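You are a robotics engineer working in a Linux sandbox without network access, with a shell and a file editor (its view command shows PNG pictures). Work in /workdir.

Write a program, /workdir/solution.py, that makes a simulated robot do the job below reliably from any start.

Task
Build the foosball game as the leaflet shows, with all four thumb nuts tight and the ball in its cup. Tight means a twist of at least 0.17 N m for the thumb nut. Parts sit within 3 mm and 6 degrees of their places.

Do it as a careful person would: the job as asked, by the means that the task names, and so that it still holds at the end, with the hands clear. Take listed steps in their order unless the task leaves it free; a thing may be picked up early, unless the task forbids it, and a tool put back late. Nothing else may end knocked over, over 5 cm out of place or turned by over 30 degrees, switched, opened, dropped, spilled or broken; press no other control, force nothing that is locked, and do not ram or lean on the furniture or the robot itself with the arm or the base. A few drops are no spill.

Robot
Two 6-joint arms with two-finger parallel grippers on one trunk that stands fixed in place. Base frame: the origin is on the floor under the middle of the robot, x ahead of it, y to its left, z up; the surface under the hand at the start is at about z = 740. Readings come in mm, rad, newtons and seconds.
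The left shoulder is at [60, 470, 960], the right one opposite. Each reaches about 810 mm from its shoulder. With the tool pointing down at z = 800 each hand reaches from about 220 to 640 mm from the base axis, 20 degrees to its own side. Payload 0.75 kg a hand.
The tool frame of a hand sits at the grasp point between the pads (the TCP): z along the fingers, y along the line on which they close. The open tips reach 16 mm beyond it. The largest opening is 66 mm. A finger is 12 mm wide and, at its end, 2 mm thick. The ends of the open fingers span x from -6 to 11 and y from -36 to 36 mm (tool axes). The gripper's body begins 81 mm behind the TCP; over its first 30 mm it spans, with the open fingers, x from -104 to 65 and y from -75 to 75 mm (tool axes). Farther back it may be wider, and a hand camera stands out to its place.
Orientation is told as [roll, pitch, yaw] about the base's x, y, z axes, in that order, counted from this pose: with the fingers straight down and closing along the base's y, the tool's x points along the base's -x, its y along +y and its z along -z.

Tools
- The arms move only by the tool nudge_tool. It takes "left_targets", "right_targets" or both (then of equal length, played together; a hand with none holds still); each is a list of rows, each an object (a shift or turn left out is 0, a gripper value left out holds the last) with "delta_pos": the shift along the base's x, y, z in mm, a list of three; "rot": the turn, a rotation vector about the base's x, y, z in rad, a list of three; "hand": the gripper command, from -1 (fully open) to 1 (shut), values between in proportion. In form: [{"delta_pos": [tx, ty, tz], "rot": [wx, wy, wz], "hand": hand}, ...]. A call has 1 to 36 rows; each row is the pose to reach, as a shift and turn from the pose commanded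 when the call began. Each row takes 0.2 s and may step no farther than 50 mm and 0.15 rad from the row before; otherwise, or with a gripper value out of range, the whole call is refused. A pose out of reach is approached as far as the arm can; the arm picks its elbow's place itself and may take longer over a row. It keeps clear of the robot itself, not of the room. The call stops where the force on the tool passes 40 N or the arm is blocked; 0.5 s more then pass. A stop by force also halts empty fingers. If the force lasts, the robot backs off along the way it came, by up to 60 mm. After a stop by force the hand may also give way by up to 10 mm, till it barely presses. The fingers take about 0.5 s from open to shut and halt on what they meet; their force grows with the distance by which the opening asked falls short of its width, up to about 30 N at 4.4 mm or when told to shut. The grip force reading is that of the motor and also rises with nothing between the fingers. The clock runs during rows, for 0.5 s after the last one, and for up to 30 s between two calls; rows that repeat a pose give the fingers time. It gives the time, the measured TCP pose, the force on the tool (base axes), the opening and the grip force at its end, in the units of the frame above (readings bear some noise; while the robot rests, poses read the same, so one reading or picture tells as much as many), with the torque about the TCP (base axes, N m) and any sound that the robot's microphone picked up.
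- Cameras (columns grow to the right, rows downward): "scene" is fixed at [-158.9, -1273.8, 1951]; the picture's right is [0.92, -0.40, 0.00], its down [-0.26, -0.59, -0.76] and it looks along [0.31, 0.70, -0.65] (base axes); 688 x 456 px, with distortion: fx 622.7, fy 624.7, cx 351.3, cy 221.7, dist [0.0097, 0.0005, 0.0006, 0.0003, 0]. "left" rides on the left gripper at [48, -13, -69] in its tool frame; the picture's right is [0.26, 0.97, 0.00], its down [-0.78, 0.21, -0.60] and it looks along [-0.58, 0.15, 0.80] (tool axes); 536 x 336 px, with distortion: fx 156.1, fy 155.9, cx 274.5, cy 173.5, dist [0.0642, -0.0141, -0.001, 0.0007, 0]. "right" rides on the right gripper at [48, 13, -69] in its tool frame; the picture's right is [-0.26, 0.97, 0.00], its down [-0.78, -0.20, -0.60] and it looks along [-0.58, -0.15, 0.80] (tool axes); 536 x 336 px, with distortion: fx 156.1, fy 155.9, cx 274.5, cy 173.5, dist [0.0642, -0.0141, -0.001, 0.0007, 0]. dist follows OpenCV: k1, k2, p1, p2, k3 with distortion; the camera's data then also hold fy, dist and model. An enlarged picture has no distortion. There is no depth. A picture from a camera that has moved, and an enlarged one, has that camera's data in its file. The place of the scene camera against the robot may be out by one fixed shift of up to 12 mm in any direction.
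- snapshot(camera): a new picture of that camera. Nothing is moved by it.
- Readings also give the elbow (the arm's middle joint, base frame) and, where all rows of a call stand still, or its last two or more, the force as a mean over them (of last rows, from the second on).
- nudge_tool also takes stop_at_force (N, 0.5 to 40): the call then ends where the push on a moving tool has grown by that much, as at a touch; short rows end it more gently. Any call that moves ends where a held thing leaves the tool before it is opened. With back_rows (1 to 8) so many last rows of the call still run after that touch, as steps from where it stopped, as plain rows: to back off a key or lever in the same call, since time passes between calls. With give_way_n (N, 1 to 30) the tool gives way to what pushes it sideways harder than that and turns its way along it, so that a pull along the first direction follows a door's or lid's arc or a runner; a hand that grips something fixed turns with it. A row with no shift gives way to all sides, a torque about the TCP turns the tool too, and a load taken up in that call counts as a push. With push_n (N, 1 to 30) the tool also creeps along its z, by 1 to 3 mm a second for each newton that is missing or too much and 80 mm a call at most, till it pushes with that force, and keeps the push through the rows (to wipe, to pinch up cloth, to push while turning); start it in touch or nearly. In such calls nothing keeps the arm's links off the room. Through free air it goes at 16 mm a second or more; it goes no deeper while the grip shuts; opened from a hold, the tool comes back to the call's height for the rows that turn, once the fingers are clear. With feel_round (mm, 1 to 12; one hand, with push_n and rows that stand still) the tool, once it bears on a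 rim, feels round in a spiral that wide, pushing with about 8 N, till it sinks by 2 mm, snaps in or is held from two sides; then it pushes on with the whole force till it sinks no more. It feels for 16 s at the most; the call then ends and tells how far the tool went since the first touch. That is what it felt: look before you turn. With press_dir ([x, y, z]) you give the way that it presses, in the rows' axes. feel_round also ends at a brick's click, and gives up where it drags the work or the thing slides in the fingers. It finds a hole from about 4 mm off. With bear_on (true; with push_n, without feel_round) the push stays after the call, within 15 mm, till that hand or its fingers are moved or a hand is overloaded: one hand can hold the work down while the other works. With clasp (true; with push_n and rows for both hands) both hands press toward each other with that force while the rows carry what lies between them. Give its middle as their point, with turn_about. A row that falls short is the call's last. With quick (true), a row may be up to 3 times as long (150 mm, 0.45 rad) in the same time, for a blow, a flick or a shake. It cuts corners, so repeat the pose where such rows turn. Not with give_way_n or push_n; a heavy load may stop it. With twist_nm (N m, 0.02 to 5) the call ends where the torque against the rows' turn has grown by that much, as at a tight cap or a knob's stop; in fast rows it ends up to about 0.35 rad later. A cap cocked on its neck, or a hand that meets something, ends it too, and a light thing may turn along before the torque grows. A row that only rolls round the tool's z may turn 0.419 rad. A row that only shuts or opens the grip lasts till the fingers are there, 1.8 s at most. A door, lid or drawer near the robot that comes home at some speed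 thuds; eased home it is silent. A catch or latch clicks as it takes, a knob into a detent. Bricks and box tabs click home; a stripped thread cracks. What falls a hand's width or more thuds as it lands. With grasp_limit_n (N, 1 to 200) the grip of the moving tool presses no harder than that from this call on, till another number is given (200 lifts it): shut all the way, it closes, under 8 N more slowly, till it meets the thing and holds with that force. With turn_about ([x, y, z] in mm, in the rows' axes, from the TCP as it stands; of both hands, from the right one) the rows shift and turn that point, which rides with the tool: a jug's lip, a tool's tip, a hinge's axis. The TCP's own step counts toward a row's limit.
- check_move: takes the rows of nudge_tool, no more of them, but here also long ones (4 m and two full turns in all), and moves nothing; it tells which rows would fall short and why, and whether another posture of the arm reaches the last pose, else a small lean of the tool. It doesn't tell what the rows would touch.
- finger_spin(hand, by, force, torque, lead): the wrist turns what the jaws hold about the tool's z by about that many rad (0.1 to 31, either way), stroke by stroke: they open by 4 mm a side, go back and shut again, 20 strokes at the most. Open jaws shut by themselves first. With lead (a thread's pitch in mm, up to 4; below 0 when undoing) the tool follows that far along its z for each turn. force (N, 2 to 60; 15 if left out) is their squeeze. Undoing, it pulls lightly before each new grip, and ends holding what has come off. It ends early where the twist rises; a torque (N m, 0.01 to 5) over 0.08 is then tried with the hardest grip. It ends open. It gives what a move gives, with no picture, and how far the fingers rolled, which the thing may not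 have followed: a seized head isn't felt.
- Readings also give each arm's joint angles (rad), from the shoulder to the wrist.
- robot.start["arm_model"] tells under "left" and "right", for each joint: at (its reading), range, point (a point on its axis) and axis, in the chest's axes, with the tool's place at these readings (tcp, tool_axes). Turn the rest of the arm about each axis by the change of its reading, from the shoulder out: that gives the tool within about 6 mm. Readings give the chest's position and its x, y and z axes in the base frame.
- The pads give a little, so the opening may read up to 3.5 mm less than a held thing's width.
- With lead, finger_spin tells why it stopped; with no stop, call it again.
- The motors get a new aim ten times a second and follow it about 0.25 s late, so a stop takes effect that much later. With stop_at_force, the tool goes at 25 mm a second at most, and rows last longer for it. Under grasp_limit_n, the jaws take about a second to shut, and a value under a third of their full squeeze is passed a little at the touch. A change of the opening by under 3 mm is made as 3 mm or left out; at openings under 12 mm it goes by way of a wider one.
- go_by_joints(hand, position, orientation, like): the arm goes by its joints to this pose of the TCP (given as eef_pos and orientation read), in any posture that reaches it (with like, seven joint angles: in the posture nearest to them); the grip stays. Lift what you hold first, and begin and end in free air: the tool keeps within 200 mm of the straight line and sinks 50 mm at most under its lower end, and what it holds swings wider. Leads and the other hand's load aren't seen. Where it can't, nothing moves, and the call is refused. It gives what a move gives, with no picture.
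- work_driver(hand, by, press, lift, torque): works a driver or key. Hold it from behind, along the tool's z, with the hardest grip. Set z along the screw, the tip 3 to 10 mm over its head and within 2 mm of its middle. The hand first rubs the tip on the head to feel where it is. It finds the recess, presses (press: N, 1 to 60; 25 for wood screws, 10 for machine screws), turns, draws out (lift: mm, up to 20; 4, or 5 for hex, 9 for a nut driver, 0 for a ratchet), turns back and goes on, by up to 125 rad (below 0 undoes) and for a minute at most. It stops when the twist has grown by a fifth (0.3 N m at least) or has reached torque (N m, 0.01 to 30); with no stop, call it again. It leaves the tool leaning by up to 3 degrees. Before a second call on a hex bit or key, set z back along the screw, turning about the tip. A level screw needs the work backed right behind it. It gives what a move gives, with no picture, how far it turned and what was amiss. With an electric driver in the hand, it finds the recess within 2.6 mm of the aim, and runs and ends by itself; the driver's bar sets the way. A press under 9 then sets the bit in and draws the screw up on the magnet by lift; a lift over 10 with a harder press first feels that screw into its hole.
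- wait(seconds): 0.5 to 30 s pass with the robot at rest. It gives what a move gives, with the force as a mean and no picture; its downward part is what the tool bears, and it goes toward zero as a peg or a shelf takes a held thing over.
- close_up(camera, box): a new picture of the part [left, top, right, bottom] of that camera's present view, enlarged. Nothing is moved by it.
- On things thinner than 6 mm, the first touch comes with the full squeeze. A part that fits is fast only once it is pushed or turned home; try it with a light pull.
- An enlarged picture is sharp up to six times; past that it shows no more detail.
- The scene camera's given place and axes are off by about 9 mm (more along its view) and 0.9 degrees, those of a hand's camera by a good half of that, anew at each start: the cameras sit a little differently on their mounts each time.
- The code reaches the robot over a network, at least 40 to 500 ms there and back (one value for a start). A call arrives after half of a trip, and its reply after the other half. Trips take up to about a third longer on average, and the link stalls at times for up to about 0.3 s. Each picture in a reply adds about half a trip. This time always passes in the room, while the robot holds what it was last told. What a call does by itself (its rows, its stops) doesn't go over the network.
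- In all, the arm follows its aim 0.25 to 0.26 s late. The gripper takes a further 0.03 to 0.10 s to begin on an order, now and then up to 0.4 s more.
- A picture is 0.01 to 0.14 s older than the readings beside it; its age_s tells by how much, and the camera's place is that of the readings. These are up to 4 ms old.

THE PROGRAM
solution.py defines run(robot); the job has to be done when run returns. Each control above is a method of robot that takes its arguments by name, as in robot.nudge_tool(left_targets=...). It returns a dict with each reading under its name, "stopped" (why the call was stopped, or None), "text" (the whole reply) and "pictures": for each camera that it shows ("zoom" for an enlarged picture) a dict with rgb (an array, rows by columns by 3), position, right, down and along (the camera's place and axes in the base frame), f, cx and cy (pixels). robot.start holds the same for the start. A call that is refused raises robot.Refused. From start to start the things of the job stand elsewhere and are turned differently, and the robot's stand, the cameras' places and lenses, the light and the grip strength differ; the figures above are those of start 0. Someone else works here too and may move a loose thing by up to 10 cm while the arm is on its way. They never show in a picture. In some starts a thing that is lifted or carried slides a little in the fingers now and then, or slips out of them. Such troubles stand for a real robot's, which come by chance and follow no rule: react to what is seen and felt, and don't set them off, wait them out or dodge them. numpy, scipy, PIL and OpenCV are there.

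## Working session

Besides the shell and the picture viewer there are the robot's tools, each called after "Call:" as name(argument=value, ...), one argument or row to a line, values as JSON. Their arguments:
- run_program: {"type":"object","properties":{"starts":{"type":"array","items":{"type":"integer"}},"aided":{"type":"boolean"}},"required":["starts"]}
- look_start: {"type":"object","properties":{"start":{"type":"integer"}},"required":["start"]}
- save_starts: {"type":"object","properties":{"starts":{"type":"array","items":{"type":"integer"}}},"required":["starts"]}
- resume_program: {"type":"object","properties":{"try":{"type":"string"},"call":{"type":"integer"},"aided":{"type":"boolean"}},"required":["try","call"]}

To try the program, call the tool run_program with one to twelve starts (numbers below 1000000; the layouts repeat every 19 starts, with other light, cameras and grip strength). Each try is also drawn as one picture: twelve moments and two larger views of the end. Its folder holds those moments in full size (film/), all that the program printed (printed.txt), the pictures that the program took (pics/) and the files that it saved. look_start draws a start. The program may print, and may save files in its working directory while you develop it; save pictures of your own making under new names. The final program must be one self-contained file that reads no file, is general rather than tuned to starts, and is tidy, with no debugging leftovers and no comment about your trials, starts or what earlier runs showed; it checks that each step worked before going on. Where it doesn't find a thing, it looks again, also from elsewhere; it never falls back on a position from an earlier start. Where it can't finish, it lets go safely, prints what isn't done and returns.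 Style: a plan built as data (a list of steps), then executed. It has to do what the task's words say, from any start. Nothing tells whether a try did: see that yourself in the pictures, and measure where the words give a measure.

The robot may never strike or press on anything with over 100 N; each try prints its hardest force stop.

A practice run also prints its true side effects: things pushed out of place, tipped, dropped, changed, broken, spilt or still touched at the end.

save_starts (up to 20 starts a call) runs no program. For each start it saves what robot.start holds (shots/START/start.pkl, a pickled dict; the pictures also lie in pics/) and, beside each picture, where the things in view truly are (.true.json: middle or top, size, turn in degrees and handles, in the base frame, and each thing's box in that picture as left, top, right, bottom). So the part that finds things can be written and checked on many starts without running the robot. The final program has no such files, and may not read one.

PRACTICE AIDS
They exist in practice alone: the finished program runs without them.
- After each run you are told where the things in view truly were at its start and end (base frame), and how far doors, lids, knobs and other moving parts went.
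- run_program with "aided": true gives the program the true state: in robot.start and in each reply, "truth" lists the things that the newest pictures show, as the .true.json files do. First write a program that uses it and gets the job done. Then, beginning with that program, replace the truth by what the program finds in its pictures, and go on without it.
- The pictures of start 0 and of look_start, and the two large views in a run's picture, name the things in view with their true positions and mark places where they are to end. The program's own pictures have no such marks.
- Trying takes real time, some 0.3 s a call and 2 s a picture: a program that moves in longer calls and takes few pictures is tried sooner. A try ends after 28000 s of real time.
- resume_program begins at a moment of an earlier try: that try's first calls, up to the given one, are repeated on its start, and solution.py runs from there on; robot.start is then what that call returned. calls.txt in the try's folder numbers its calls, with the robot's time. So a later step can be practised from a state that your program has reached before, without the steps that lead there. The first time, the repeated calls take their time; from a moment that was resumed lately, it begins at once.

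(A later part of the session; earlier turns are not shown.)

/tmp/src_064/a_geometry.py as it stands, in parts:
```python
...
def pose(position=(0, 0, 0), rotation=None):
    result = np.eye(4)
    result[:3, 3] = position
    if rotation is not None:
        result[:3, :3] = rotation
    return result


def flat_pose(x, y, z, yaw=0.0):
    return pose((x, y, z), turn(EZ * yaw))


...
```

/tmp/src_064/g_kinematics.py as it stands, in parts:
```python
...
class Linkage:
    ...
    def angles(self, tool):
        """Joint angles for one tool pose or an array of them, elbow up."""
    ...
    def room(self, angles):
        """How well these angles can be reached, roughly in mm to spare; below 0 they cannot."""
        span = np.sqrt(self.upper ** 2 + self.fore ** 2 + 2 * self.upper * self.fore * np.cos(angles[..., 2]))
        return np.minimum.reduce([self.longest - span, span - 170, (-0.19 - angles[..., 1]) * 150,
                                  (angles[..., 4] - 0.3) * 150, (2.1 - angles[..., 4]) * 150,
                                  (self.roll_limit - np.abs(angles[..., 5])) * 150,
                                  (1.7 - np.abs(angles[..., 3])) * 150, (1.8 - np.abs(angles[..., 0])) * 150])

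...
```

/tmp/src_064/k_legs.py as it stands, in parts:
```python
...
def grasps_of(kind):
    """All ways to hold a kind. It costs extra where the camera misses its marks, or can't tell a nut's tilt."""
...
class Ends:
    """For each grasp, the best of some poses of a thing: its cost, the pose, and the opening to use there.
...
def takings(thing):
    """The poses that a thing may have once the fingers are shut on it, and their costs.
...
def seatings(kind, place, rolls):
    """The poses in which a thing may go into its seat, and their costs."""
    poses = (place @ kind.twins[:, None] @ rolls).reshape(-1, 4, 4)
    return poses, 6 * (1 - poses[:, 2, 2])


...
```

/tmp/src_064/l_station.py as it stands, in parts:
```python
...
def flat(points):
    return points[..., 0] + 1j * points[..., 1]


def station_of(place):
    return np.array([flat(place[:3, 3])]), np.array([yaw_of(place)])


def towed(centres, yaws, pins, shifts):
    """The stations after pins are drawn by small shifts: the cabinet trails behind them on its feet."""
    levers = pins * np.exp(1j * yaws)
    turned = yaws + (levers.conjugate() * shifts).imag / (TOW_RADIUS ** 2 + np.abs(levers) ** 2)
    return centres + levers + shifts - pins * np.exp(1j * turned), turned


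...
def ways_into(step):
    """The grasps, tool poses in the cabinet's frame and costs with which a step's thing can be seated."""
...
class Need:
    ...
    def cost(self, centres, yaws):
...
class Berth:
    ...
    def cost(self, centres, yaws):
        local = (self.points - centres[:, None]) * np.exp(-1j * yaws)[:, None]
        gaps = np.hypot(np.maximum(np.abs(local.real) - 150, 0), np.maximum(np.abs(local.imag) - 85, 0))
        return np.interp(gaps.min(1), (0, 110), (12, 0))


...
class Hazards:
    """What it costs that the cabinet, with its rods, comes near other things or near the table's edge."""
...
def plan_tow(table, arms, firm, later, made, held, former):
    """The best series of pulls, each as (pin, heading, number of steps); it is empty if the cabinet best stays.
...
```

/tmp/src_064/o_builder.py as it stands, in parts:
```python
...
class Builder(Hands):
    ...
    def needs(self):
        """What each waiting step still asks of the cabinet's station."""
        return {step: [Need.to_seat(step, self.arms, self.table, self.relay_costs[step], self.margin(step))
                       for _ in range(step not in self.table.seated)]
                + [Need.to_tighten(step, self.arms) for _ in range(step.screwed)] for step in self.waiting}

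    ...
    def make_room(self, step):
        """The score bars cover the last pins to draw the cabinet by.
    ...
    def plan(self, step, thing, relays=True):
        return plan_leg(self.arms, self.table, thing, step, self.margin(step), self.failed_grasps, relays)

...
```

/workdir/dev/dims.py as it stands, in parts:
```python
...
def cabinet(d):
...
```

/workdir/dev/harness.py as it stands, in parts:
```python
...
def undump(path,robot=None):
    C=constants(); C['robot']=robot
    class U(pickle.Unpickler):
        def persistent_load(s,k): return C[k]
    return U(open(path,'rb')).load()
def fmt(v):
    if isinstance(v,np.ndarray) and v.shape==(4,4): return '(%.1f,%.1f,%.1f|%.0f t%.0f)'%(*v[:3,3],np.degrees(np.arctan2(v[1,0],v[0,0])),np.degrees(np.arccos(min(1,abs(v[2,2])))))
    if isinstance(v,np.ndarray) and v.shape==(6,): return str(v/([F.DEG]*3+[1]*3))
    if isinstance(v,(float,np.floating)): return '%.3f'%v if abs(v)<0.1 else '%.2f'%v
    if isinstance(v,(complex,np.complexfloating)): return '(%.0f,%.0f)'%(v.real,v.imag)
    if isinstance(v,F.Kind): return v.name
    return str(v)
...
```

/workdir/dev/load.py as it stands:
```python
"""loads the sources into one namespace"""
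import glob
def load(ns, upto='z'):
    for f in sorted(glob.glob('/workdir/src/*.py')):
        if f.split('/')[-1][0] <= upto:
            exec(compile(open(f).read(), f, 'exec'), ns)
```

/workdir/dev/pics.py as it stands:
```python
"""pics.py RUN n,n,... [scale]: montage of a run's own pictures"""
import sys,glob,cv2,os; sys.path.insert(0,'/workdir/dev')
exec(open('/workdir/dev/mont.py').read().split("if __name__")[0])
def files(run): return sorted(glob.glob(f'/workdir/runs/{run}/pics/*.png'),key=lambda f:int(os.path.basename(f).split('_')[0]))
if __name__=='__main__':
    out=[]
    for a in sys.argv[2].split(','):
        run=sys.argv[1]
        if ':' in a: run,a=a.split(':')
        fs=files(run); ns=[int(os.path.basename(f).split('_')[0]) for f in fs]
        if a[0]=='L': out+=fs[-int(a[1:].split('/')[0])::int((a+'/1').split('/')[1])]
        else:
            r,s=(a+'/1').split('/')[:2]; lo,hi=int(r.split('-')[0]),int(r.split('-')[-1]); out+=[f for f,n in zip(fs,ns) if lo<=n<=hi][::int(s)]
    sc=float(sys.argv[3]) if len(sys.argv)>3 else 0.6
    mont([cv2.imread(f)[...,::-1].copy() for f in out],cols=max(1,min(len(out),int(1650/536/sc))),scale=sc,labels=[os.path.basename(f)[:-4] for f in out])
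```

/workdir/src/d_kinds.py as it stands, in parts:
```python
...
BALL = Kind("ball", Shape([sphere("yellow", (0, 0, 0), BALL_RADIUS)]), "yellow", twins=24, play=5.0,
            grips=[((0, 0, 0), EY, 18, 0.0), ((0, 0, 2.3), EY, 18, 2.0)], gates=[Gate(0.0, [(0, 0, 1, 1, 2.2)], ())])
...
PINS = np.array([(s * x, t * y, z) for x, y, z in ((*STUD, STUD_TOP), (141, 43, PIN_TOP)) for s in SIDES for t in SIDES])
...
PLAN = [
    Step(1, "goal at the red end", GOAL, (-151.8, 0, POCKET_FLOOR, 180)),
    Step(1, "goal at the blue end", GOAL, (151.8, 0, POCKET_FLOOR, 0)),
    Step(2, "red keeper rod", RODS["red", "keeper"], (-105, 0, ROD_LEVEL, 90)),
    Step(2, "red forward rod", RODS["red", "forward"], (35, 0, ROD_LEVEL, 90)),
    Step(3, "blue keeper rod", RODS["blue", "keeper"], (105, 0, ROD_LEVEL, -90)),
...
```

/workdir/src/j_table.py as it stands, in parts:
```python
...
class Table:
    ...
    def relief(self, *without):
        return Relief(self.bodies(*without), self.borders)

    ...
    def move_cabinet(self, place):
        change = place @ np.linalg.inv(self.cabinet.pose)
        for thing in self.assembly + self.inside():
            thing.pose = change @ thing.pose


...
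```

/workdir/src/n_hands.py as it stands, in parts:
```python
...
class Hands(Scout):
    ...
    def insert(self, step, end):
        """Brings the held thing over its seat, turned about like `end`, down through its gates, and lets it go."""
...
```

View /workdir/runs/068_start180/film.png

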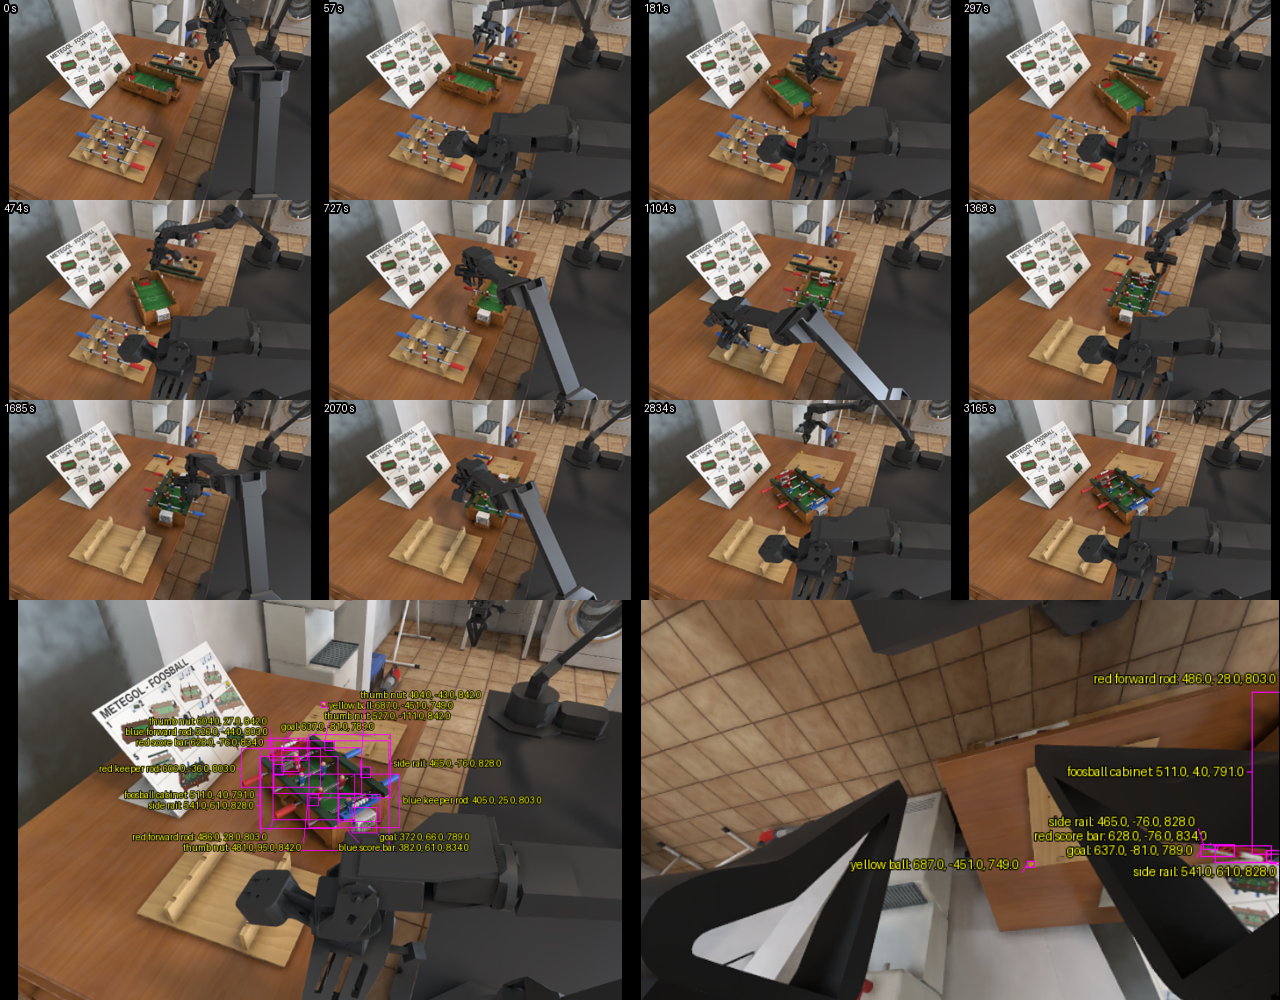

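```bash
cd /workdir && python3 dev/pics.py 068_start133 L14/2 && cp /tmp/m.png /tmp/m133.png; cat dev/t_plan.py; cat src/l_station.py
```

```text
"""time plan_leg for every loose thing of a kind at checkpoints: t_plan.py run:ck[:rec] ..."""
import sys,time; sys.path.insert(0,'/workdir/dev')
import harness as H, numpy as np
F=H.F; F.record=lambda *a,**k:None
for a in sys.argv[1:]:
    run,ck,*rec=a.split(':')
    b=H.undump('runs/%s/ck%s.pkl'%(run,ck)); step=b.next_step(); th=b.candidates(step)[0]; b.tries[step]=1
    if rec: th.pose=H.undump('runs/%s/rec/i/%s.pkl'%(run,rec[0]))['bodies'][0][1]
    t=time.time(); leg=b.plan(step,th); print(a,step.title,'%.0fs'%(time.time()-t), leg and ('%.2f'%leg.cost,leg.last,leg.arm.side,H.fmt(leg.end@leg.grasp)))


# ---------------------------------------------------------------- where the cabinet should stand
#
# The arms don't reach every seat where the cabinet first stands, so a hand draws it by a stud or pin.
# A station is the cabinet's centre, as a complex number, and its yaw.

TOW_STEP, TOW_REACH, TOW_RADIUS = 15.0, 655.0, 150.0
NUT_GRIP = 20.0


def flat(points):
    return points[..., 0] + 1j * points[..., 1]


def station_of(place):
    return np.array([flat(place[:3, 3])]), np.array([yaw_of(place)])


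def towed(centres, yaws, pins, shifts):
    """The stations after pins are drawn by small shifts: the cabinet trails behind them on its feet."""
    levers = pins * np.exp(1j * yaws)
    turned = yaws + (levers.conjugate() * shifts).imag / (TOW_RADIUS ** 2 + np.abs(levers) ** 2)
    return centres + levers + shifts - pins * np.exp(1j * turned), turned


@functools.lru_cache(maxsize=None)
def ways_into(step):
    """The grasps, tool poses in the cabinet's frame and costs with which a step's thing can be seated."""
    frame = flat_pose(500, 0, TABLE)
    there = [(s.kind.shape, frame @ s.seat) for s in PLAN if s.stage <= step.stage and s is not step]
    grasps = grasps_of(step.kind)
    relief = Relief([(CABINET, frame)] + there)
    grasp, tools, costs = Ends(None, grasps, *seatings(step.kind, frame @ step.release, step.kind.rolls), relief, steepest=STEEP).all
    good = np.isfinite(costs)
    return grasp[good], inverse(frame) @ tools[good], (costs + grasps.costs[grasp])[good]


class Need:
    """What one piece of work costs at each station.

    It is done at a point; its options are (arm, wrists, costs), all in the cabinet's frame.
    `margin` is the reach to spare that it wants.
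    """

    def __init__(self, point, options, margin=4.0):
        self.point, self.options, self.margin = flat(point), [], margin
        for arm, wrists, costs in options:
            order = np.argsort(costs)
            kept = order[np.unique(np.rint(wrists[order, :2] / 22), axis=0, return_index=True)[1]]
            kept = kept[costs[kept] < costs.min(initial=np.inf) + 7]
            self.options.append((arm.link, wrists[kept], costs[kept]))

    @classmethod
    def to_seat(cls, step, arms, table, relay_cost, margin):
        grasp, tools, costs = ways_into(step)
        kind, options = step.kind, []
        relay = np.full(len(grasps_of(kind).tools), relay_cost + (7 if kind.shape.slender else 2))
        scenes = [(*takings(thing), table.relief(thing)) for thing in table.loose if thing.kind is kind]
        for arm in arms:
            picks = np.min([relay] + [Ends(arm, grasps_of(kind), *scene).cost for scene in scenes], axis=0)
            options.append((arm, arm.link.wrist(tools) + EZ * 27, costs + picks[grasp]))
        return cls(step.seat[:3, 3], options, margin)

    @classmethod
    def to_take(cls, thing, arms, table):
        """For a thing that is in the cabinet."""
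        _, tools, costs = Ends(None, grasps_of(thing.kind), *takings(thing), table.relief(thing)).all
        local, good = inverse(table.cabinet.pose), np.isfinite(costs)
        return cls(apply(local, thing.middle), [(arm, arm.link.wrist(local @ tools[good]) + EZ * 27, 0.5 * costs[good]) for arm in arms])

    @classmethod
    def to_tighten(cls, step, arms):
        point = step.seat[:3, 3]
        return cls(point, [(arm, point[None] + EZ * (NUT_GRIP + arm.link.hand), np.zeros(1)) for arm in arms])

    def cost(self, centres, yaws):
        best = np.full(len(centres), np.inf)
        for link, wrists, costs in self.options:
            across = np.abs(centres[:, None] + np.exp(1j * yaws)[:, None] * flat(wrists) - flat(link.shoulder))
            spare = link.longest - np.hypot(across, TABLE + wrists[:, 2] - link.shoulder[2])
            prices = np.interp(spare, (-400, -3, 0.3 * self.margin, self.margin, self.margin + 15), (100, 25, 7, 1.2, 0))
            best = np.minimum(best, (costs + prices).min(1, initial=100))
        return best + np.interp((centres + np.exp(1j * yaws) * self.point).real - STAND_FRONT, (0, 58, 68), (40, 14, 0))


class Berth:
    """What it costs that the cabinet leaves a hand too little room round a loose thing."""

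    def __init__(self, thing):
        self.points = flat(thing.corners())

    def cost(self, centres, yaws):
        local = (self.points - centres[:, None]) * np.exp(-1j * yaws)[:, None]
        gaps = np.hypot(np.maximum(np.abs(local.real) - 150, 0), np.maximum(np.abs(local.imag) - 85, 0))
        return np.interp(gaps.min(1), (0, 110), (12, 0))


class Handhold:
    """What it costs that no hand could draw the cabinet by the pins under a seat."""

    def __init__(self, step, arms):
        self.pins = flat(PINS[np.abs(PINS[:, 0] - step.seat[0, 3]) < 10])
        self.shoulders = flat(np.array([arm.link.shoulder for arm in arms]))

    def cost(self, centres, yaws):
        pins = centres[:, None] + np.exp(1j * yaws)[:, None] * self.pins
        return np.interp(np.abs(pins[..., None] - self.shoulders).min((1, 2)) - TOW_REACH, (-30, -10, 200), (0, 8, 20))


def hemmed_in(thing, arms, table):
    """Whether the cabinet keeps the hands from a thing that lies beside it."""
    costs = [min(Ends(arm, grasps_of(thing.kind), *takings(thing), relief).cost.min() for arm in arms)
             for relief in (table.relief(thing), table.relief(thing, *table.assembly))]
    return thing not in table.inside() and costs[0] > costs[1] + 4


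class Hazards:
    """What it costs that the cabinet, with its rods, comes near other things or near the table's edge."""

    SIDE = np.r_[np.linspace(-147, 147, 25) + 85j, 147 + 1j * np.linspace(-85, 85, 14), 174 + 1j * np.linspace(-33, 33, 6),
                 160 + 33j, 160 - 33j]
    FOOT = np.array([147 + 85j, 122 + 85j, 147 + 60j, 122 + 60j])
    OUTLINES = ((5, np.r_[FOOT, -FOOT, FOOT.conj(), -FOOT.conj()]), (13, np.r_[SIDE, -SIDE]), (50, np.array([-10, 10]) - 112j),
                (63, flat(grid((-105, 35), (-160, -140, -120))) * np.array([[1], [-1]])))

    def __init__(self, table):
        heights = table.relief(*table.assembly, *table.loose).layer(0)
        parts = Relief([thing.body for thing in table.loose if thing not in table.inside()]).layer(16)
        heights[parts > Relief([]).layer(16)] = np.inf
        self.borders, self.maps = table.borders, []
        for level, _ in self.OUTLINES:
            clear = (heights < TABLE + level).astype(np.uint8)
            outside, inside = (CELL * cv2.distanceTransform(mask, cv2.DIST_L2, 5) for mask in (clear, 1 - clear))
            self.maps.append(5 * np.exp(-outside / 4) + inside)

    def cost(self, centres, yaws):
        turns, worst = np.exp(1j * yaws)[:, None], []
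        for (_, outline), prices in zip(self.OUTLINES, self.maps):
            cells = (centres[:, None] + turns * outline.ravel() - flat(MAP_ORIGIN)) / CELL + (0.5 + 0.5j)
            worst.append(prices[cells.real.astype(int).clip(0, MAP_SIZE[0] - 1), cells.imag.astype(int).clip(0, MAP_SIZE[1] - 1)].max(1))
        feet = centres[:, None] + turns * flat(block((-134.5, -72.5), (134.5, 72.5)))
        return np.max(worst, axis=0) + np.interp(inset(self.borders, feet.real, feet.imag).min(1), (-100, 0, 8, 20), (200, 5, 0.6, 0))


def plan_tow(table, arms, firm, later, made, held, former):
    """The best series of pulls, each as (pin, heading, number of steps); it is empty if the cabinet best stays.

    The firm needs have to be met; for the later ones it could be moved again. The more pulls have been `made`,
    the more another has to gain. `held` is a pin in the hand. The rest of the `former` series stays in the race.
    """
    def burden(centres, yaws):
        return (sum(2 * need.cost(centres, yaws) for need in firm + [hazards])
                + sum(np.interp(need.cost(centres, yaws), (0, 7, 25, 100), (0, 7, 8, 16)) for need in later))

    hazards, tops = Hazards(table), apply(table.cabinet.pose, PINS)
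    moves = grid(np.nonzero(table.relief().under(tops, 4) < tops[:, 2] + 1)[0], np.arange(0, 360, 30)).astype(int)
    centres, yaws = station_of(table.cabinet.pose)
    spent, series, seen = np.array([0.4 + 0.15 * made if made else 3.0]), np.zeros((1, 0, 3), int), {}
    best = burden(centres, yaws)[0] - 0.3, []
    for depth in range(10 if len(moves) else 0):
        pins, headings = np.tile(moves, (len(centres), 1)).T
        centres, yaws, spent, series = (np.repeat(v, len(moves), 0) for v in (centres, yaws, spent, series))
        spent, shifts = spent + (1.0 if depth else 1.0 * (pins != held)), TOW_STEP * np.exp(1j * headings * DEG)
        begin, reached = centres + flat(PINS[pins]) * np.exp(1j * yaws), []
        for count in range(1, 7):
            centres, yaws = towed(centres, yaws, flat(PINS[pins]), shifts)
            farthest = np.min([np.maximum(np.abs(begin - flat(arm.link.shoulder)),
                                         np.abs(begin + count * shifts - flat(arm.link.shoulder))) for arm in arms], axis=0)
            spent = spent + 0.1 + hazards.cost(centres, yaws) + np.where(farthest > TOW_REACH, 1e3, 0)
            reached.append((centres, yaws, spent, np.hstack([series, np.c_[pins, headings, 0 * pins + count][:, None]])))
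        centres, yaws, spent, series = map(np.concatenate, zip(*reached))
        cells = np.rint(np.c_[centres.real / 9, centres.imag / 9, yaws / (4 * DEG)]) @ (1, 1e3, 1e6)
        order = np.argsort(spent)
        order = order[spent[order] < min(best[0], 1e3)]
        loyal = np.nonzero((series == former[:depth + 1]).all((1, 2)))[0].tolist() if depth < len(former) else []
        kept = np.array(loyal + [k for k in order[np.unique(cells[order], return_index=True)[1]] if spent[k] < seen.get(cells[k], 1e3)], int)
        if not len(kept):
            break
        seen.update(zip(cells[kept], spent[kept]))
        totals = spent[kept] + burden(centres[kept], yaws[kept])
        if totals.min() < best[0]:
            best = totals.min(), series[kept[totals.argmin()]].tolist()
        totals[:len(loyal)] = 0
        kept = kept[np.argsort(totals)[:120]]
        centres, yaws, spent, series = centres[kept], yaws[kept], spent[kept], series[kept]
    record("series", None, total=best[0], series=best[1])
    return best[1]
```

View /tmp/m133.png

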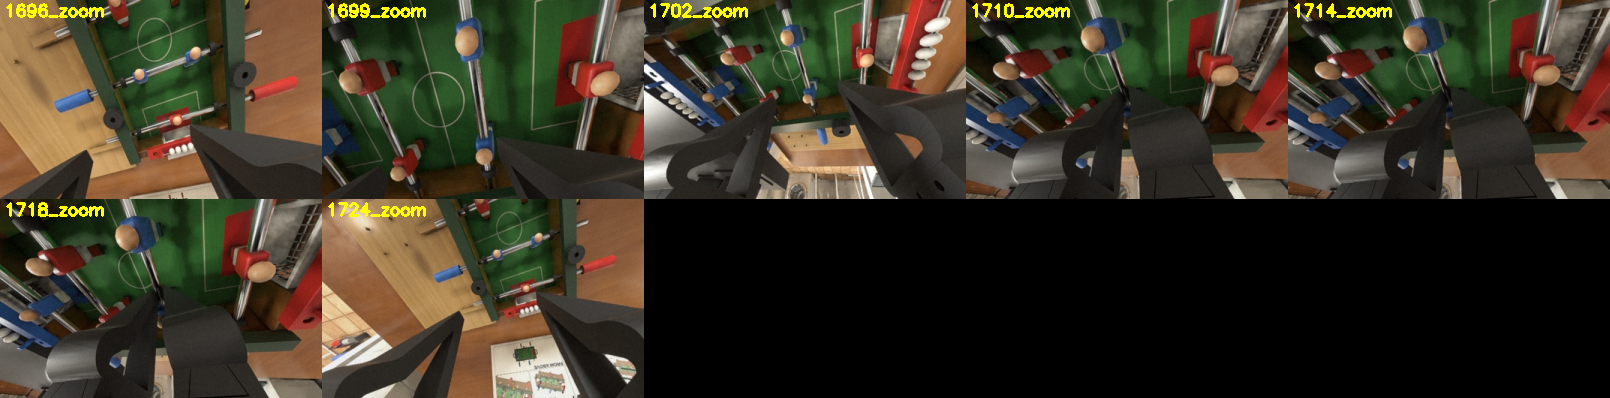

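```bash
cd /workdir && cat src/g_kinematics.py && sed -n 1,130p src/h_arm.py; tail -3 runs/068_start180/calls.txt | cut -c1-300; ls runs/068_start180/pics | tail -4
```

```text
# ---------------------------------------------------------------- arm geometry

class Linkage:
    """The six joints of an arm: base, shoulder, elbow, forearm roll, wrist pitch, wrist roll."""

    def __init__(self, model, chest):
        points = np.array(model["point"], float)
        self.shoulder = points[1] + np.round(chest)
        self.upper, self.fore = norm(points[3] - points[1]), norm(points[5] - points[3])
        self.hand = norm(model["tcp"] - points[5])
        self.roll_limit, self.longest = model["range"][6][1] - 0.08, self.upper + self.fore - 9

    def wrist(self, tool):
        return tool[..., :3, 3] - self.hand * tool[..., :3, 2]

    def angles(self, tool):
        """Joint angles for one tool pose or an array of them, elbow up."""
        x, y, z = np.moveaxis(self.wrist(tool) - self.shoulder, -1, 0)
        base, rise = np.arctan2(y, x), np.arctan2(z, np.hypot(x, y))
        span = np.minimum(np.sqrt(x * x + y * y + z * z), self.upper + self.fore - 1e-3)
        excess = self.upper ** 2 - self.fore ** 2
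        upper = rise + np.arccos(np.clip((span ** 2 + excess) / (2 * self.upper * span), -1, 1))
        fore = rise - np.arccos(np.clip((span ** 2 - excess) / (2 * self.fore * span), -1, 1))
        side = np.stack([-np.sin(base), np.cos(base), 0 * base], -1)
        ahead = np.stack([np.cos(fore) * np.cos(base), np.cos(fore) * np.sin(base), np.sin(fore)], -1)
        fingers = tool[..., :3, 2]
        hinge = unit(np.cross(ahead, fingers))
        twist = np.arctan2((np.cross(side, hinge) * ahead).sum(-1), (side * hinge).sum(-1))
        pitch = np.arccos(np.clip((ahead * fingers).sum(-1), -1, 1))
        roll = np.arctan2((hinge * tool[..., :3, 0]).sum(-1), (hinge * tool[..., :3, 1]).sum(-1))
        return np.stack([base, -upper, upper - fore, twist, pitch, roll], -1)

    def room(self, angles):
        """How well these angles can be reached, roughly in mm to spare; below 0 they cannot."""
        span = np.sqrt(self.upper ** 2 + self.fore ** 2 + 2 * self.upper * self.fore * np.cos(angles[..., 2]))
        return np.minimum.reduce([self.longest - span, span - 170, (-0.19 - angles[..., 1]) * 150,
                                  (angles[..., 4] - 0.3) * 150, (2.1 - angles[..., 4]) * 150,
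                                  (self.roll_limit - np.abs(angles[..., 5])) * 150,
                                  (1.7 - np.abs(angles[..., 3])) * 150, (1.8 - np.abs(angles[..., 0])) * 150])

    def bounded(self, angles):
        """The nearest angles that keep the elbow bent and the wrist off its stops."""
        roll = self.roll_limit + 0.05
        return np.clip(angles, (-np.inf, -np.inf, 0.1, -np.inf, -np.inf, -roll), (np.inf, np.inf, np.inf, np.inf, 2.18, roll))

    def chain(self, angles):
        """The tool pose, and each joint's axis and a point on it."""
        rotation, point, axes, points = np.eye(3), self.shoulder.copy(), [], []
        for angle, axis, length in zip(angles, (EZ, EY, EY, EX, EY, EX), (0, self.upper, self.fore, 0, self.hand, 0)):
            axes.append(rotation @ axis)
            points.append(point)
            rotation = rotation @ turn(axis * angle)
            point = point + length * rotation[:, 0]
        return pose(point, rotation @ turn(EY * math.pi / 2)), np.array(axes), np.array(points)

    def tool(self, angles):
        return self.chain(angles)[0]

    def sag(self, angles):
        """Gravity's torque on each joint, in kg m."""
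        tool, axes, points = self.chain(angles)
        masses = ((0.8, 1, (points[1] + points[2]) / 2), (0.7, 2, (points[2] + points[4]) / 2),
                  (0.8, 5, tool[:3, 3] - 110 * tool[:3, 2] - 10 * tool[:3, 0]))
        torque = np.zeros(6)
        for mass, last, centre in masses:
            torque[:last + 1] += mass * np.cross(centre - points, axes)[:last + 1, 2]
        return torque / 1000


# ---------------------------------------------------------------- an arm with its camera

OPEN = 66.0
MIRROR = np.diag([1.0, -1.0, 1.0, 1.0])
DEAD_BAND = np.array([0.12, 0.15, 0.13, 0.17, 0.22, 0.16]) * DEG
DROOP, DRAG = 1.5 * DEG, 0.9 * DEG
ROW_SHIFT, ROW_TURN, CALL_ROWS = 48.0, 0.145, 36
DIP, BASE_GIVE, ASTRAY = 7.0, 14.0, 6 * DEG
WORKING_POSTURE = np.array([0.0, -0.5, 1.0, 0.0, 1.1, 0.0])
ERROR_SIZES = np.r_[[0.3 * DEG] * 3, [1.5] * 3, [2 * DEG] * 6, [1.0 * DEG] * 3, [0.8 * DEG] * 3, [6.0, 6.0, 9.0]]


class Trouble(Exception):
    """Something did not go as planned; the step may be tried again."""


class OutOfReach(Trouble):
    """The robot has brought a hand only as near to its aim as it can."""


class Arm:
    """Moves one hand in true coordinates.

    The readings are off by `errors`: a twist of the base, six joint offsets, the give of
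    three joints under weight, and a twist of the camera on its mount.
    """

    def __init__(self, robot, side):
        self.robot, self.side, self.sign = robot, side, 1 if side == "left" else -1
        self.link = Linkage(robot.start["arm_model"][side], robot.start["chest position"])
        self.lens = {key: value for key, value in robot.start["pictures"][side].items() if key != "rgb"}
        self.blank = View(robot.start["pictures"][side])
        self.errors, self.error_doubt = np.zeros(len(ERROR_SIZES)), np.diag(ERROR_SIZES ** 2)
        self.slack, self.bias, self.tint = np.zeros(6), np.zeros(6), np.zeros(3)
        self.note(robot.start)
        self.aim = self.halt()
        self.given_mount = inverse(self.link.tool(self.read)) @ self.blank.pose

    def note(self, reply):
        side = self.side
        tool = pose(reply[f"{side}_eef_pos"], Rotation.from_euler("xyz", reply[f"{side}_orientation"]).as_matrix() @ DOWN)
        self.read = self.link.angles(tool) + self.slack
        self.opening, self.reply, self.just_read = float(reply[f"{side}_opening"]), reply, True
        return reply

    # From readings to true poses and back.

    @property
    def base(self):
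        shoulder = pose(self.link.shoulder)
        return moved(shoulder, self.errors[:6]) @ inverse(shoulder)

    @property
    def mount(self):
        return moved(self.given_mount, self.errors[15:])

    def offsets(self, read):
        give = np.zeros(6)
        give[[1, 2, 4]] = self.errors[12:15] * self.link.sag(read)[[1, 2, 4]]
        return self.errors[6:12] + give

    def tool_at(self, read):
        return self.base @ self.link.tool(read + self.offsets(read))

    @property
    def tool(self):
        return self.tool_at(self.read)

    def reading_for(self, tool):
        angles = self.link.angles(inverse(self.base) @ tool)
        return angles - self.offsets(angles - self.errors[6:12])

    def levers(self, read, point):
        """The twist that each error gives to something at this point that rides on the camera."""
        tool, axes, points = self.link.chain(read + self.offsets(read))
        base, tool = self.base, self.base @ tool

        def hinges(directions, through):
            return np.vstack([directions.T, np.cross(directions, point - through).T])

        def slides(directions):
            return np.vstack([np.zeros((3, 3)), directions.T])

        joints = hinges(axes @ base[:3, :3].T, apply(base, points))
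        return np.hstack([hinges(np.eye(3), self.link.shoulder), slides(np.eye(3)), joints,
                          (joints * self.link.sag(read))[:, [1, 2, 4]],
                          hinges(tool[:3, :3].T, (tool @ self.mount)[:3, 3]), slides(tool[:3, :3].T)])

    def doubt(self, point):
        """How far off something at this point may appear in the camera."""
        levers = self.levers(self.read, point)
        return levers @ self.error_doubt @ levers.T + spread(0.3, 1.2, about=self.tool[:3, 3] - point)

    # Pictures.

    def fingers(self, shape=FINGER_SHADOW):
        return [(shape, flip @ pose(EY * self.opening / 2)) for flip in (np.eye(4), MIRROR)]

    def look(self, points=None):
        """A view from the hand's camera, enlarged on these points."""
        if points is None:
            picture = self.robot.snapshot(camera=self.side)["pictures"][self.side]
        else:
            picture = self.robot.close_up(camera=self.side, box=self.frame(points))["pictures"]["zoom"]
        view = View(picture)
        read = self.link.angles(view.pose @ inverse(self.given_mount))
        if self.just_read:
            self.slack = self.slack + read - self.read
        self.read, self.just_read = read, False
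        view.read, view.pose, view.tint = read, self.tool @ self.mount, self.tint
        view.fingers = [(shape, inverse(self.mount) @ place) for shape, place in self.fingers()]
        return view

    def frame(self, points):
        """The box of the camera's picture that holds these points."""
        size = self.blank.size
        local = apply(inverse(self.tool @ self.mount), points)
        flat = np.clip(local[:, :2] / np.maximum(local[:, 2:], 15), -1.8, 1.8)
        squares = np.minimum((flat ** 2).sum(1, keepdims=True), 3)
        k1, k2 = np.asarray(self.lens.get("dist", (0, 0)))[:2]
        pixels = np.clip(flat * (1 + k1 * squares + k2 * squares ** 2) * self.blank.f + self.blank.centre, 0, size)
        low, high = pixels.min(0), pixels.max(0)
        half = size / 2 * np.clip(((high - low + 8) / size).max(), 1 / 6, 0.98)
        middle = np.clip((low + high) / 2, half, size - half)
        return [float(v) for v in (*(middle - half), *(middle + half))]

    # Moves.

1954 3157.3 s nudge_tool
1955 3159.0 s nudge_tool
1956 3165.1 s nudge_tool
995_zoom.json
995_zoom.png
996_zoom.json
996_zoom.png
```

```bash
cd /workdir && python3 dev/pics.py 068_start133 L44/3 && cp /tmp/m.png /tmp/m133.png; python3 dev/pics.py 068_start180 L45/3 && cp /tmp/m.png /tmp/m180.png
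ls runs/064_start1*/ | grep -c ck; ls -d runs/*_start{9,28,47,66,85,104,123,142,161} 2>/dev/null
cat > /tmp/t180.py <<'E'
import sys,time,glob; sys.path.insert(0,'/workdir/dev')
import harness as H, numpy as np
F=H.F; F.record=lambda *a,**k:None
for run in sorted(glob.glob('runs/*_start104')+glob.glob('runs/*_start142')+glob.glob('runs/*_start85')):
    cks=sorted(glob.glob(run+'/ck*.pkl'),key=lambda p:int(p.split('ck')[-1][:-4]))
    for ck in cks[-2:-1]:
        try: b=H.undump(ck)
        except Exception as e: print(ck,e); continue
        print(ck,len(b.done),H.fmt(b.table.cabinet.pose),[(t.kind.name,H.fmt(t.pose)) for t in b.table.loose+b.table.fixtures])
        if len(b.done)!=14: continue
        b.table.move_cabinet(F.flat_pose(504.5,-7.7,740,151*F.DEG))
        step=F.PLAN[-1]; th=b.table.loose[0]; relief=b.table.relief(th); g=F.grasps_of(F.BALL)
        for arm in b.arms:
            print(arm.side,'pick',F.Ends(arm,g,*F.takings(th),relief).cost.min(),'drop',F.Ends(arm,g,*F.seatings(F.BALL,b.table.cabinet.pose@step.release,F.BALL.rolls),relief,margin=10).cost.min())
        leg=b.plan(step,th); print(leg and (leg.cost,leg.last,leg.arm.side))
E
python3 /tmp/t180.py
```

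```text
192
runs/010_start9
runs/026_start9
runs/038_start9
runs/048_start28
runs/057_start66
runs/060_start85
runs/061_start85
runs/062_start104
runs/063_start123
runs/063_start142
runs/065_start161
runs/066_start123
runs/063_start142/ck1665.pkl 14 (477.9,-46.6,740.0|-72 t0) [('ball', '(682.1,-455.0,746.6|-7 t1)'), ('leaflet', '(802.2,-30.9,741.3|-0 t0)'), ('rack', '(562.8,320.5,739.5|-1 t0)'), ('tray', '(546.0,-333.7,741.3|-1 t1)')]
left pick inf drop inf
right pick 3.5006949029679713 drop inf
None
```

View /tmp/m133.png

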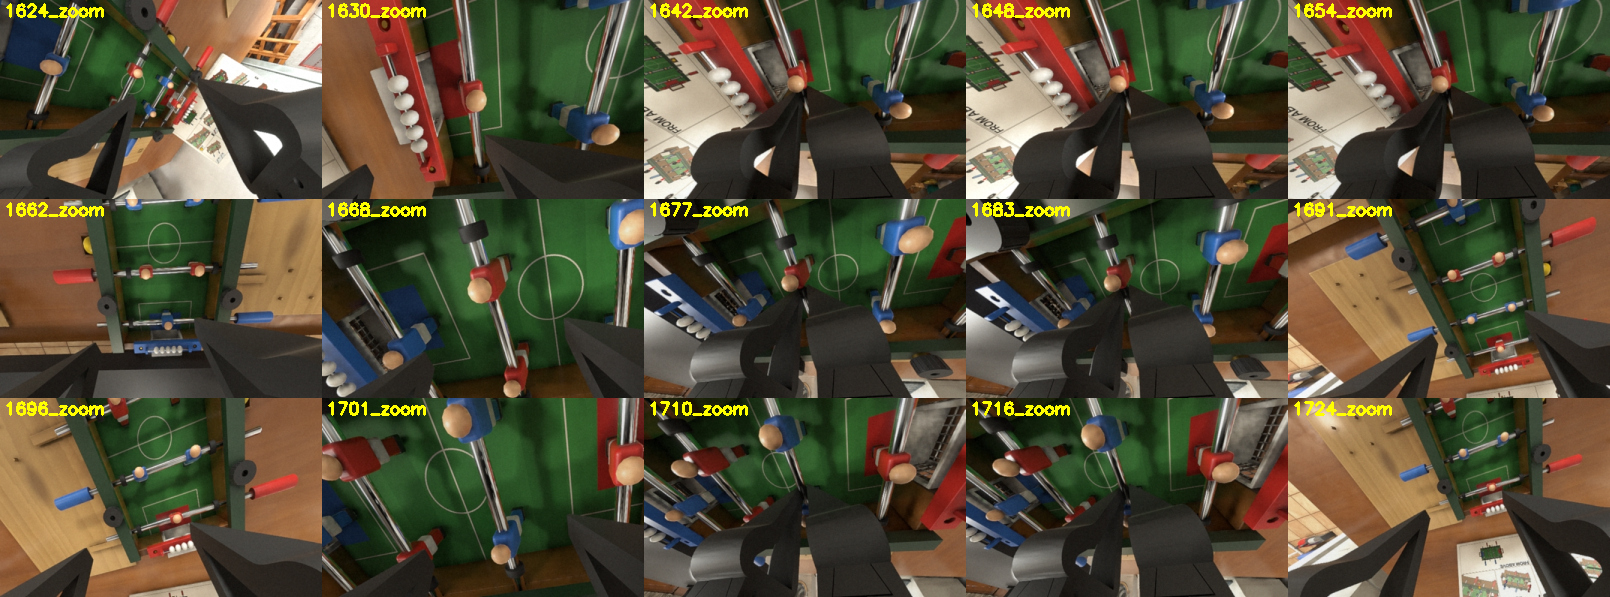

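View /tmp/m180.png

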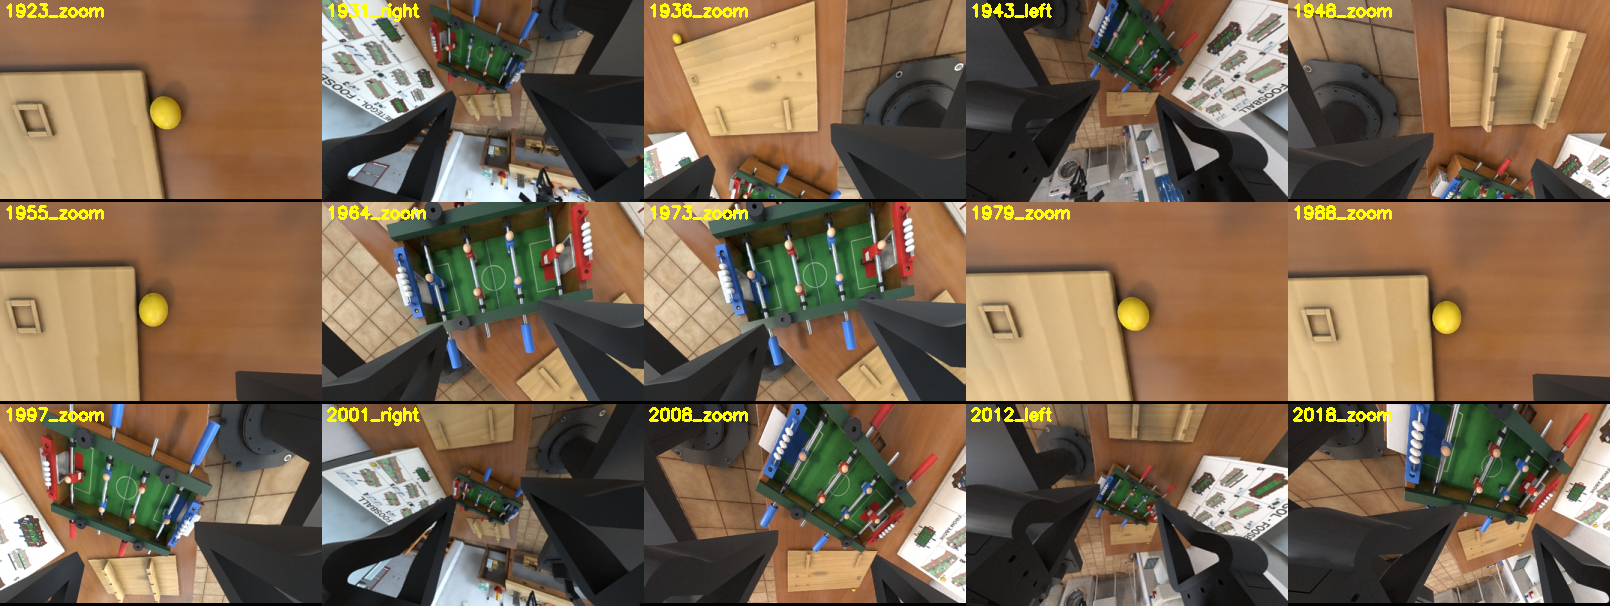

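```bash
cd /workdir && cat > /tmp/t180.py <<'E'
import sys,time,glob; sys.path.insert(0,'/workdir/dev')
import harness as H, numpy as np
F=H.F; F.record=lambda *a,**k:None
def get():
    b=H.undump('runs/063_start142/ck1665.pkl')
    b.table.move_cabinet(F.flat_pose(504.5,-7.7,740,151*F.DEG)); return b
b=get()
step=F.PLAN[-1]; th=b.table.loose[0]; relief=b.table.relief(th); g=F.grasps_of(F.BALL)
here=F.station_of(b.table.cabinet.pose)
print('need',[n.cost(*here) for n in b.needs()[step]],'hazard',F.Hazards(b.table).cost(*here))
grasp,tools,costs=F.ways_into(step); print(len(costs),costs.min())
for arm in b.arms:
    T=b.table.cabinet.pose@tools; r=arm.room(T); r2=arm.room(F.pose(F.EZ*30)@T)+3
    k=np.argmax(np.minimum(r,r2)); print(arm.side,r[k],r2[k],costs[k],H.fmt(T[k]), np.degrees(arm.link.angles(T[k])))
for bar in F.PLAN[-3:-1]:
    b=get(); t=b.table.seated.pop(bar); b.done.remove(bar); t.pose=F.flat_pose(592,-373,748,0); b.table.loose.append(t)
    def station(firm,later):
        print(bar.title,'firm',[round(float(n.cost(*here)[0]),1) for n in firm],'later',[round(float(n.cost(*here)[0]),1) for n in later])
        s=F.plan_tow(b.table,b.arms,firm,later,0,None,[]); print(s)
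        c,y=here
        for pin,h,n in s:
            for _ in range(n): c,y=F.towed(c,y,F.flat(F.PINS[pin]),15*np.exp(1j*h*F.DEG))
        print(c,np.degrees(y),[round(float(n.cost(c,y)[0]),1) for n in firm])
        for made in (5,10,20,30): print(made,F.plan_tow(b.table,b.arms,firm,later,made,None,[]))
    b.station=station; b.make_room(bar)
E
python3 /tmp/t180.py; ls runs/068_start180/film; ls runs/068_start180/pics/*.png | wc -l
```

```text
need [array([36.62])] hazard [0.42]
114 1.2536799999999997
left -10.939063634738028 -5.985552098752578 4.949999999999999 (553.5,80.6,827.8|-119 t0) [-38.27  -6.23   0.21   0.    96.02 -99.27]
right -14.824094445815645 -5.999320815926694 13.05368 (552.6,79.0,828.1|-119 t9) [ 47.54  -5.39   0.21   2.09  86.43 -13.43]
red score bar firm [31.1, 36.6] later [0.4, 0.1, 0.0, 0.5]
[[5, 300, 3], [5, 180, 3]]
[498.94-32.58j] [142.43] [2.5, 42.7]
5 [[5, 300, 3], [5, 180, 3]]
10 [[5, 300, 3], [5, 180, 3]]
20 [[5, 300, 3], [5, 180, 3]]
30 [[5, 300, 3], [5, 180, 3]]
blue score bar firm [1.4, 36.6] later [0.4, 0.1, 0.0, 0.5]
[[7, 300, 6], [6, 210, 6]]
[490.19-62.35j] [179.01] [0.3, 6.6]
5 [[7, 300, 6], [6, 210, 6]]
10 [[7, 300, 6], [6, 210, 6]]
20 [[7, 300, 6], [6, 210, 6]]
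30 [[7, 300, 6], [6, 210, 6]]
00_0s.png
01_57s.png
02_181s.png
03_297s.png
04_474s.png
05_727s.png
06_1104s.png
07_1368s.png
08_1685s.png
09_2070s.png
10_2834s.png
11_3165s.png
621
```

```bash
cd /workdir && python3 dev/pics.py 068_start180 1330-1800/11 0.5 && cp /tmp/m.png /tmp/m180.png
```

```text
(no output)
```

View /tmp/m180.png

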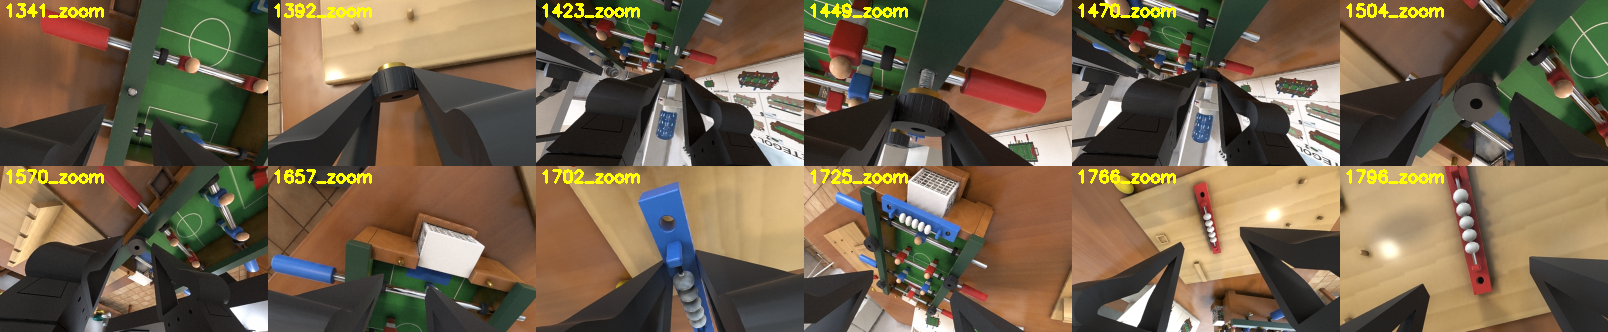

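```bash
cd /workdir && python3 dev/pics.py 068_start180 1570-1900/2 0.5 && cp /tmp/m.png /tmp/m180.png; python3 - <<'E'
import json,glob,re
import numpy as np
fs=sorted(glob.glob('/workdir/runs/068_start180/pics/*.json'),key=lambda p:int(re.findall(r'(\d+)_',p.split('/')[-1])[0]))
for f in fs:
    n=int(f.split('/')[-1].split('_')[0])
    if 1570<=n<=1900:
        d=json.load(open(f)); print(n,np.round(d['position']).astype(int).tolist(),end=' | ')
E
```

```text
1570 [562, 104, 930] | 1595 [548, -66, 960] | 1596 [548, -66, 960] | 1607 [576, -72, 915] | 1613 [495, -118, 960] | 1614 [495, -118, 960] | 1627 [530, -114, 916] | 1632 [558, -112, 916] | 1639 [585, -128, 916] | 1645 [611, -140, 916] | 1651 [622, -143, 916] | 1657 [390, 114, 956] | 1658 [390, 114, 956] | 1669 [372, 86, 912] | 1674 [358, 61, 913] | 1680 [347, 37, 913] | 1685 [425, 84, 1027] | 1688 [632, -395, 951] | 1690 [587, -406, 948] | 1692 [583, -411, 873] | 1694 [581, -379, 869] | 1695 [582, -379, 869] | 1702 [591, -376, 851] | 1703 [591, -376, 851] | 1705 [347, -12, 925] | 1706 [347, -12, 925] | 1708 [349, -15, 916] | 1709 [349, -15, 916] | 1713 [350, -13, 905] | 1714 [350, -13, 904] | 1720 [349, -18, 935] | 1721 [349, -18, 935] | 1724 [359, 153, 988] | 1725 [359, 153, 988] | 1728 [506, -160, 920] | 1729 [506, -160, 920] | 1740 [552, -143, 879] | 1748 [518, -119, 880] | 1751 [528, -109, 879] | 1756 [433, -65, 1066] | 1758 [549, -379, 951] | 1760 [553, -425, 955] | 1763 [612, -418, 896] | 1765 [581, -417, 889] | 1766 [581, -417, 889] | 1768 [584, -304, 886] | 1770 [615, -304, 879] | 1771 [615, -304, 879] | 1778 [614, -306, 863] | 1779 [614, -306, 863] | 1781 [575, -290, 872] | 1782 [575, -290, 872] | 1790 [560, -352, 957] | 1792 [550, -309, 962] | 1794 [538, -387, 887] | 1796 [570, -389, 883] | 1797 [570, -389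, 883] | 1804 [575, -372, 868] | 1805 [575, -372, 868] | 1807 [616, -93, 951] | 1808 [616, -93, 951] | 1810 [618, -91, 942] | 1811 [618, -91, 942] | 1815 [616, -91, 926] | 1816 [616, -91, 926] | 1822 [609, -100, 958] | 1823 [609, -100, 958] | 1826 [572, 34, 979] | 1827 [572, 34, 979] | 1829 [411, 121, 1022] | 1832 [694, -444, 920] | 1834 [705, -486, 927] | 1839 [432, -66, 1065] | 1841 [432, -65, 1066] | 1843 [692, -444, 922] | 1845 [702, -488, 929] | 1850 [430, -65, 1066] | 1852 [432, -66, 1067] | 1854 [690, -446, 924] | 1857 [700, -491, 931] | 1862 [431, -64, 1067] | 1864 [374, -129, 1147] | 1865 [374, -129, 1147] | 1867 [353, -282, 1144] | 1868 [353, -282, 1144] | 1870 [334, -390, 1147] | 1872 [323, -478, 1144] | 1875 [389, 115, 1136] | 1876 [389, 115, 1136] | 1878 [423, 222, 1154] | 1879 [423, 222, 1154] | 1881 [334, 373, 1129] | 1883 [251, 469, 1089] | 1885 [408, 120, 1025] | 1888 [690, -442, 922] | 1890 [701, -484, 929] | 1895 [430, -64, 1065] | 1897 [431, -65, 1066] | 1899 [690, -446, 924] | 
```

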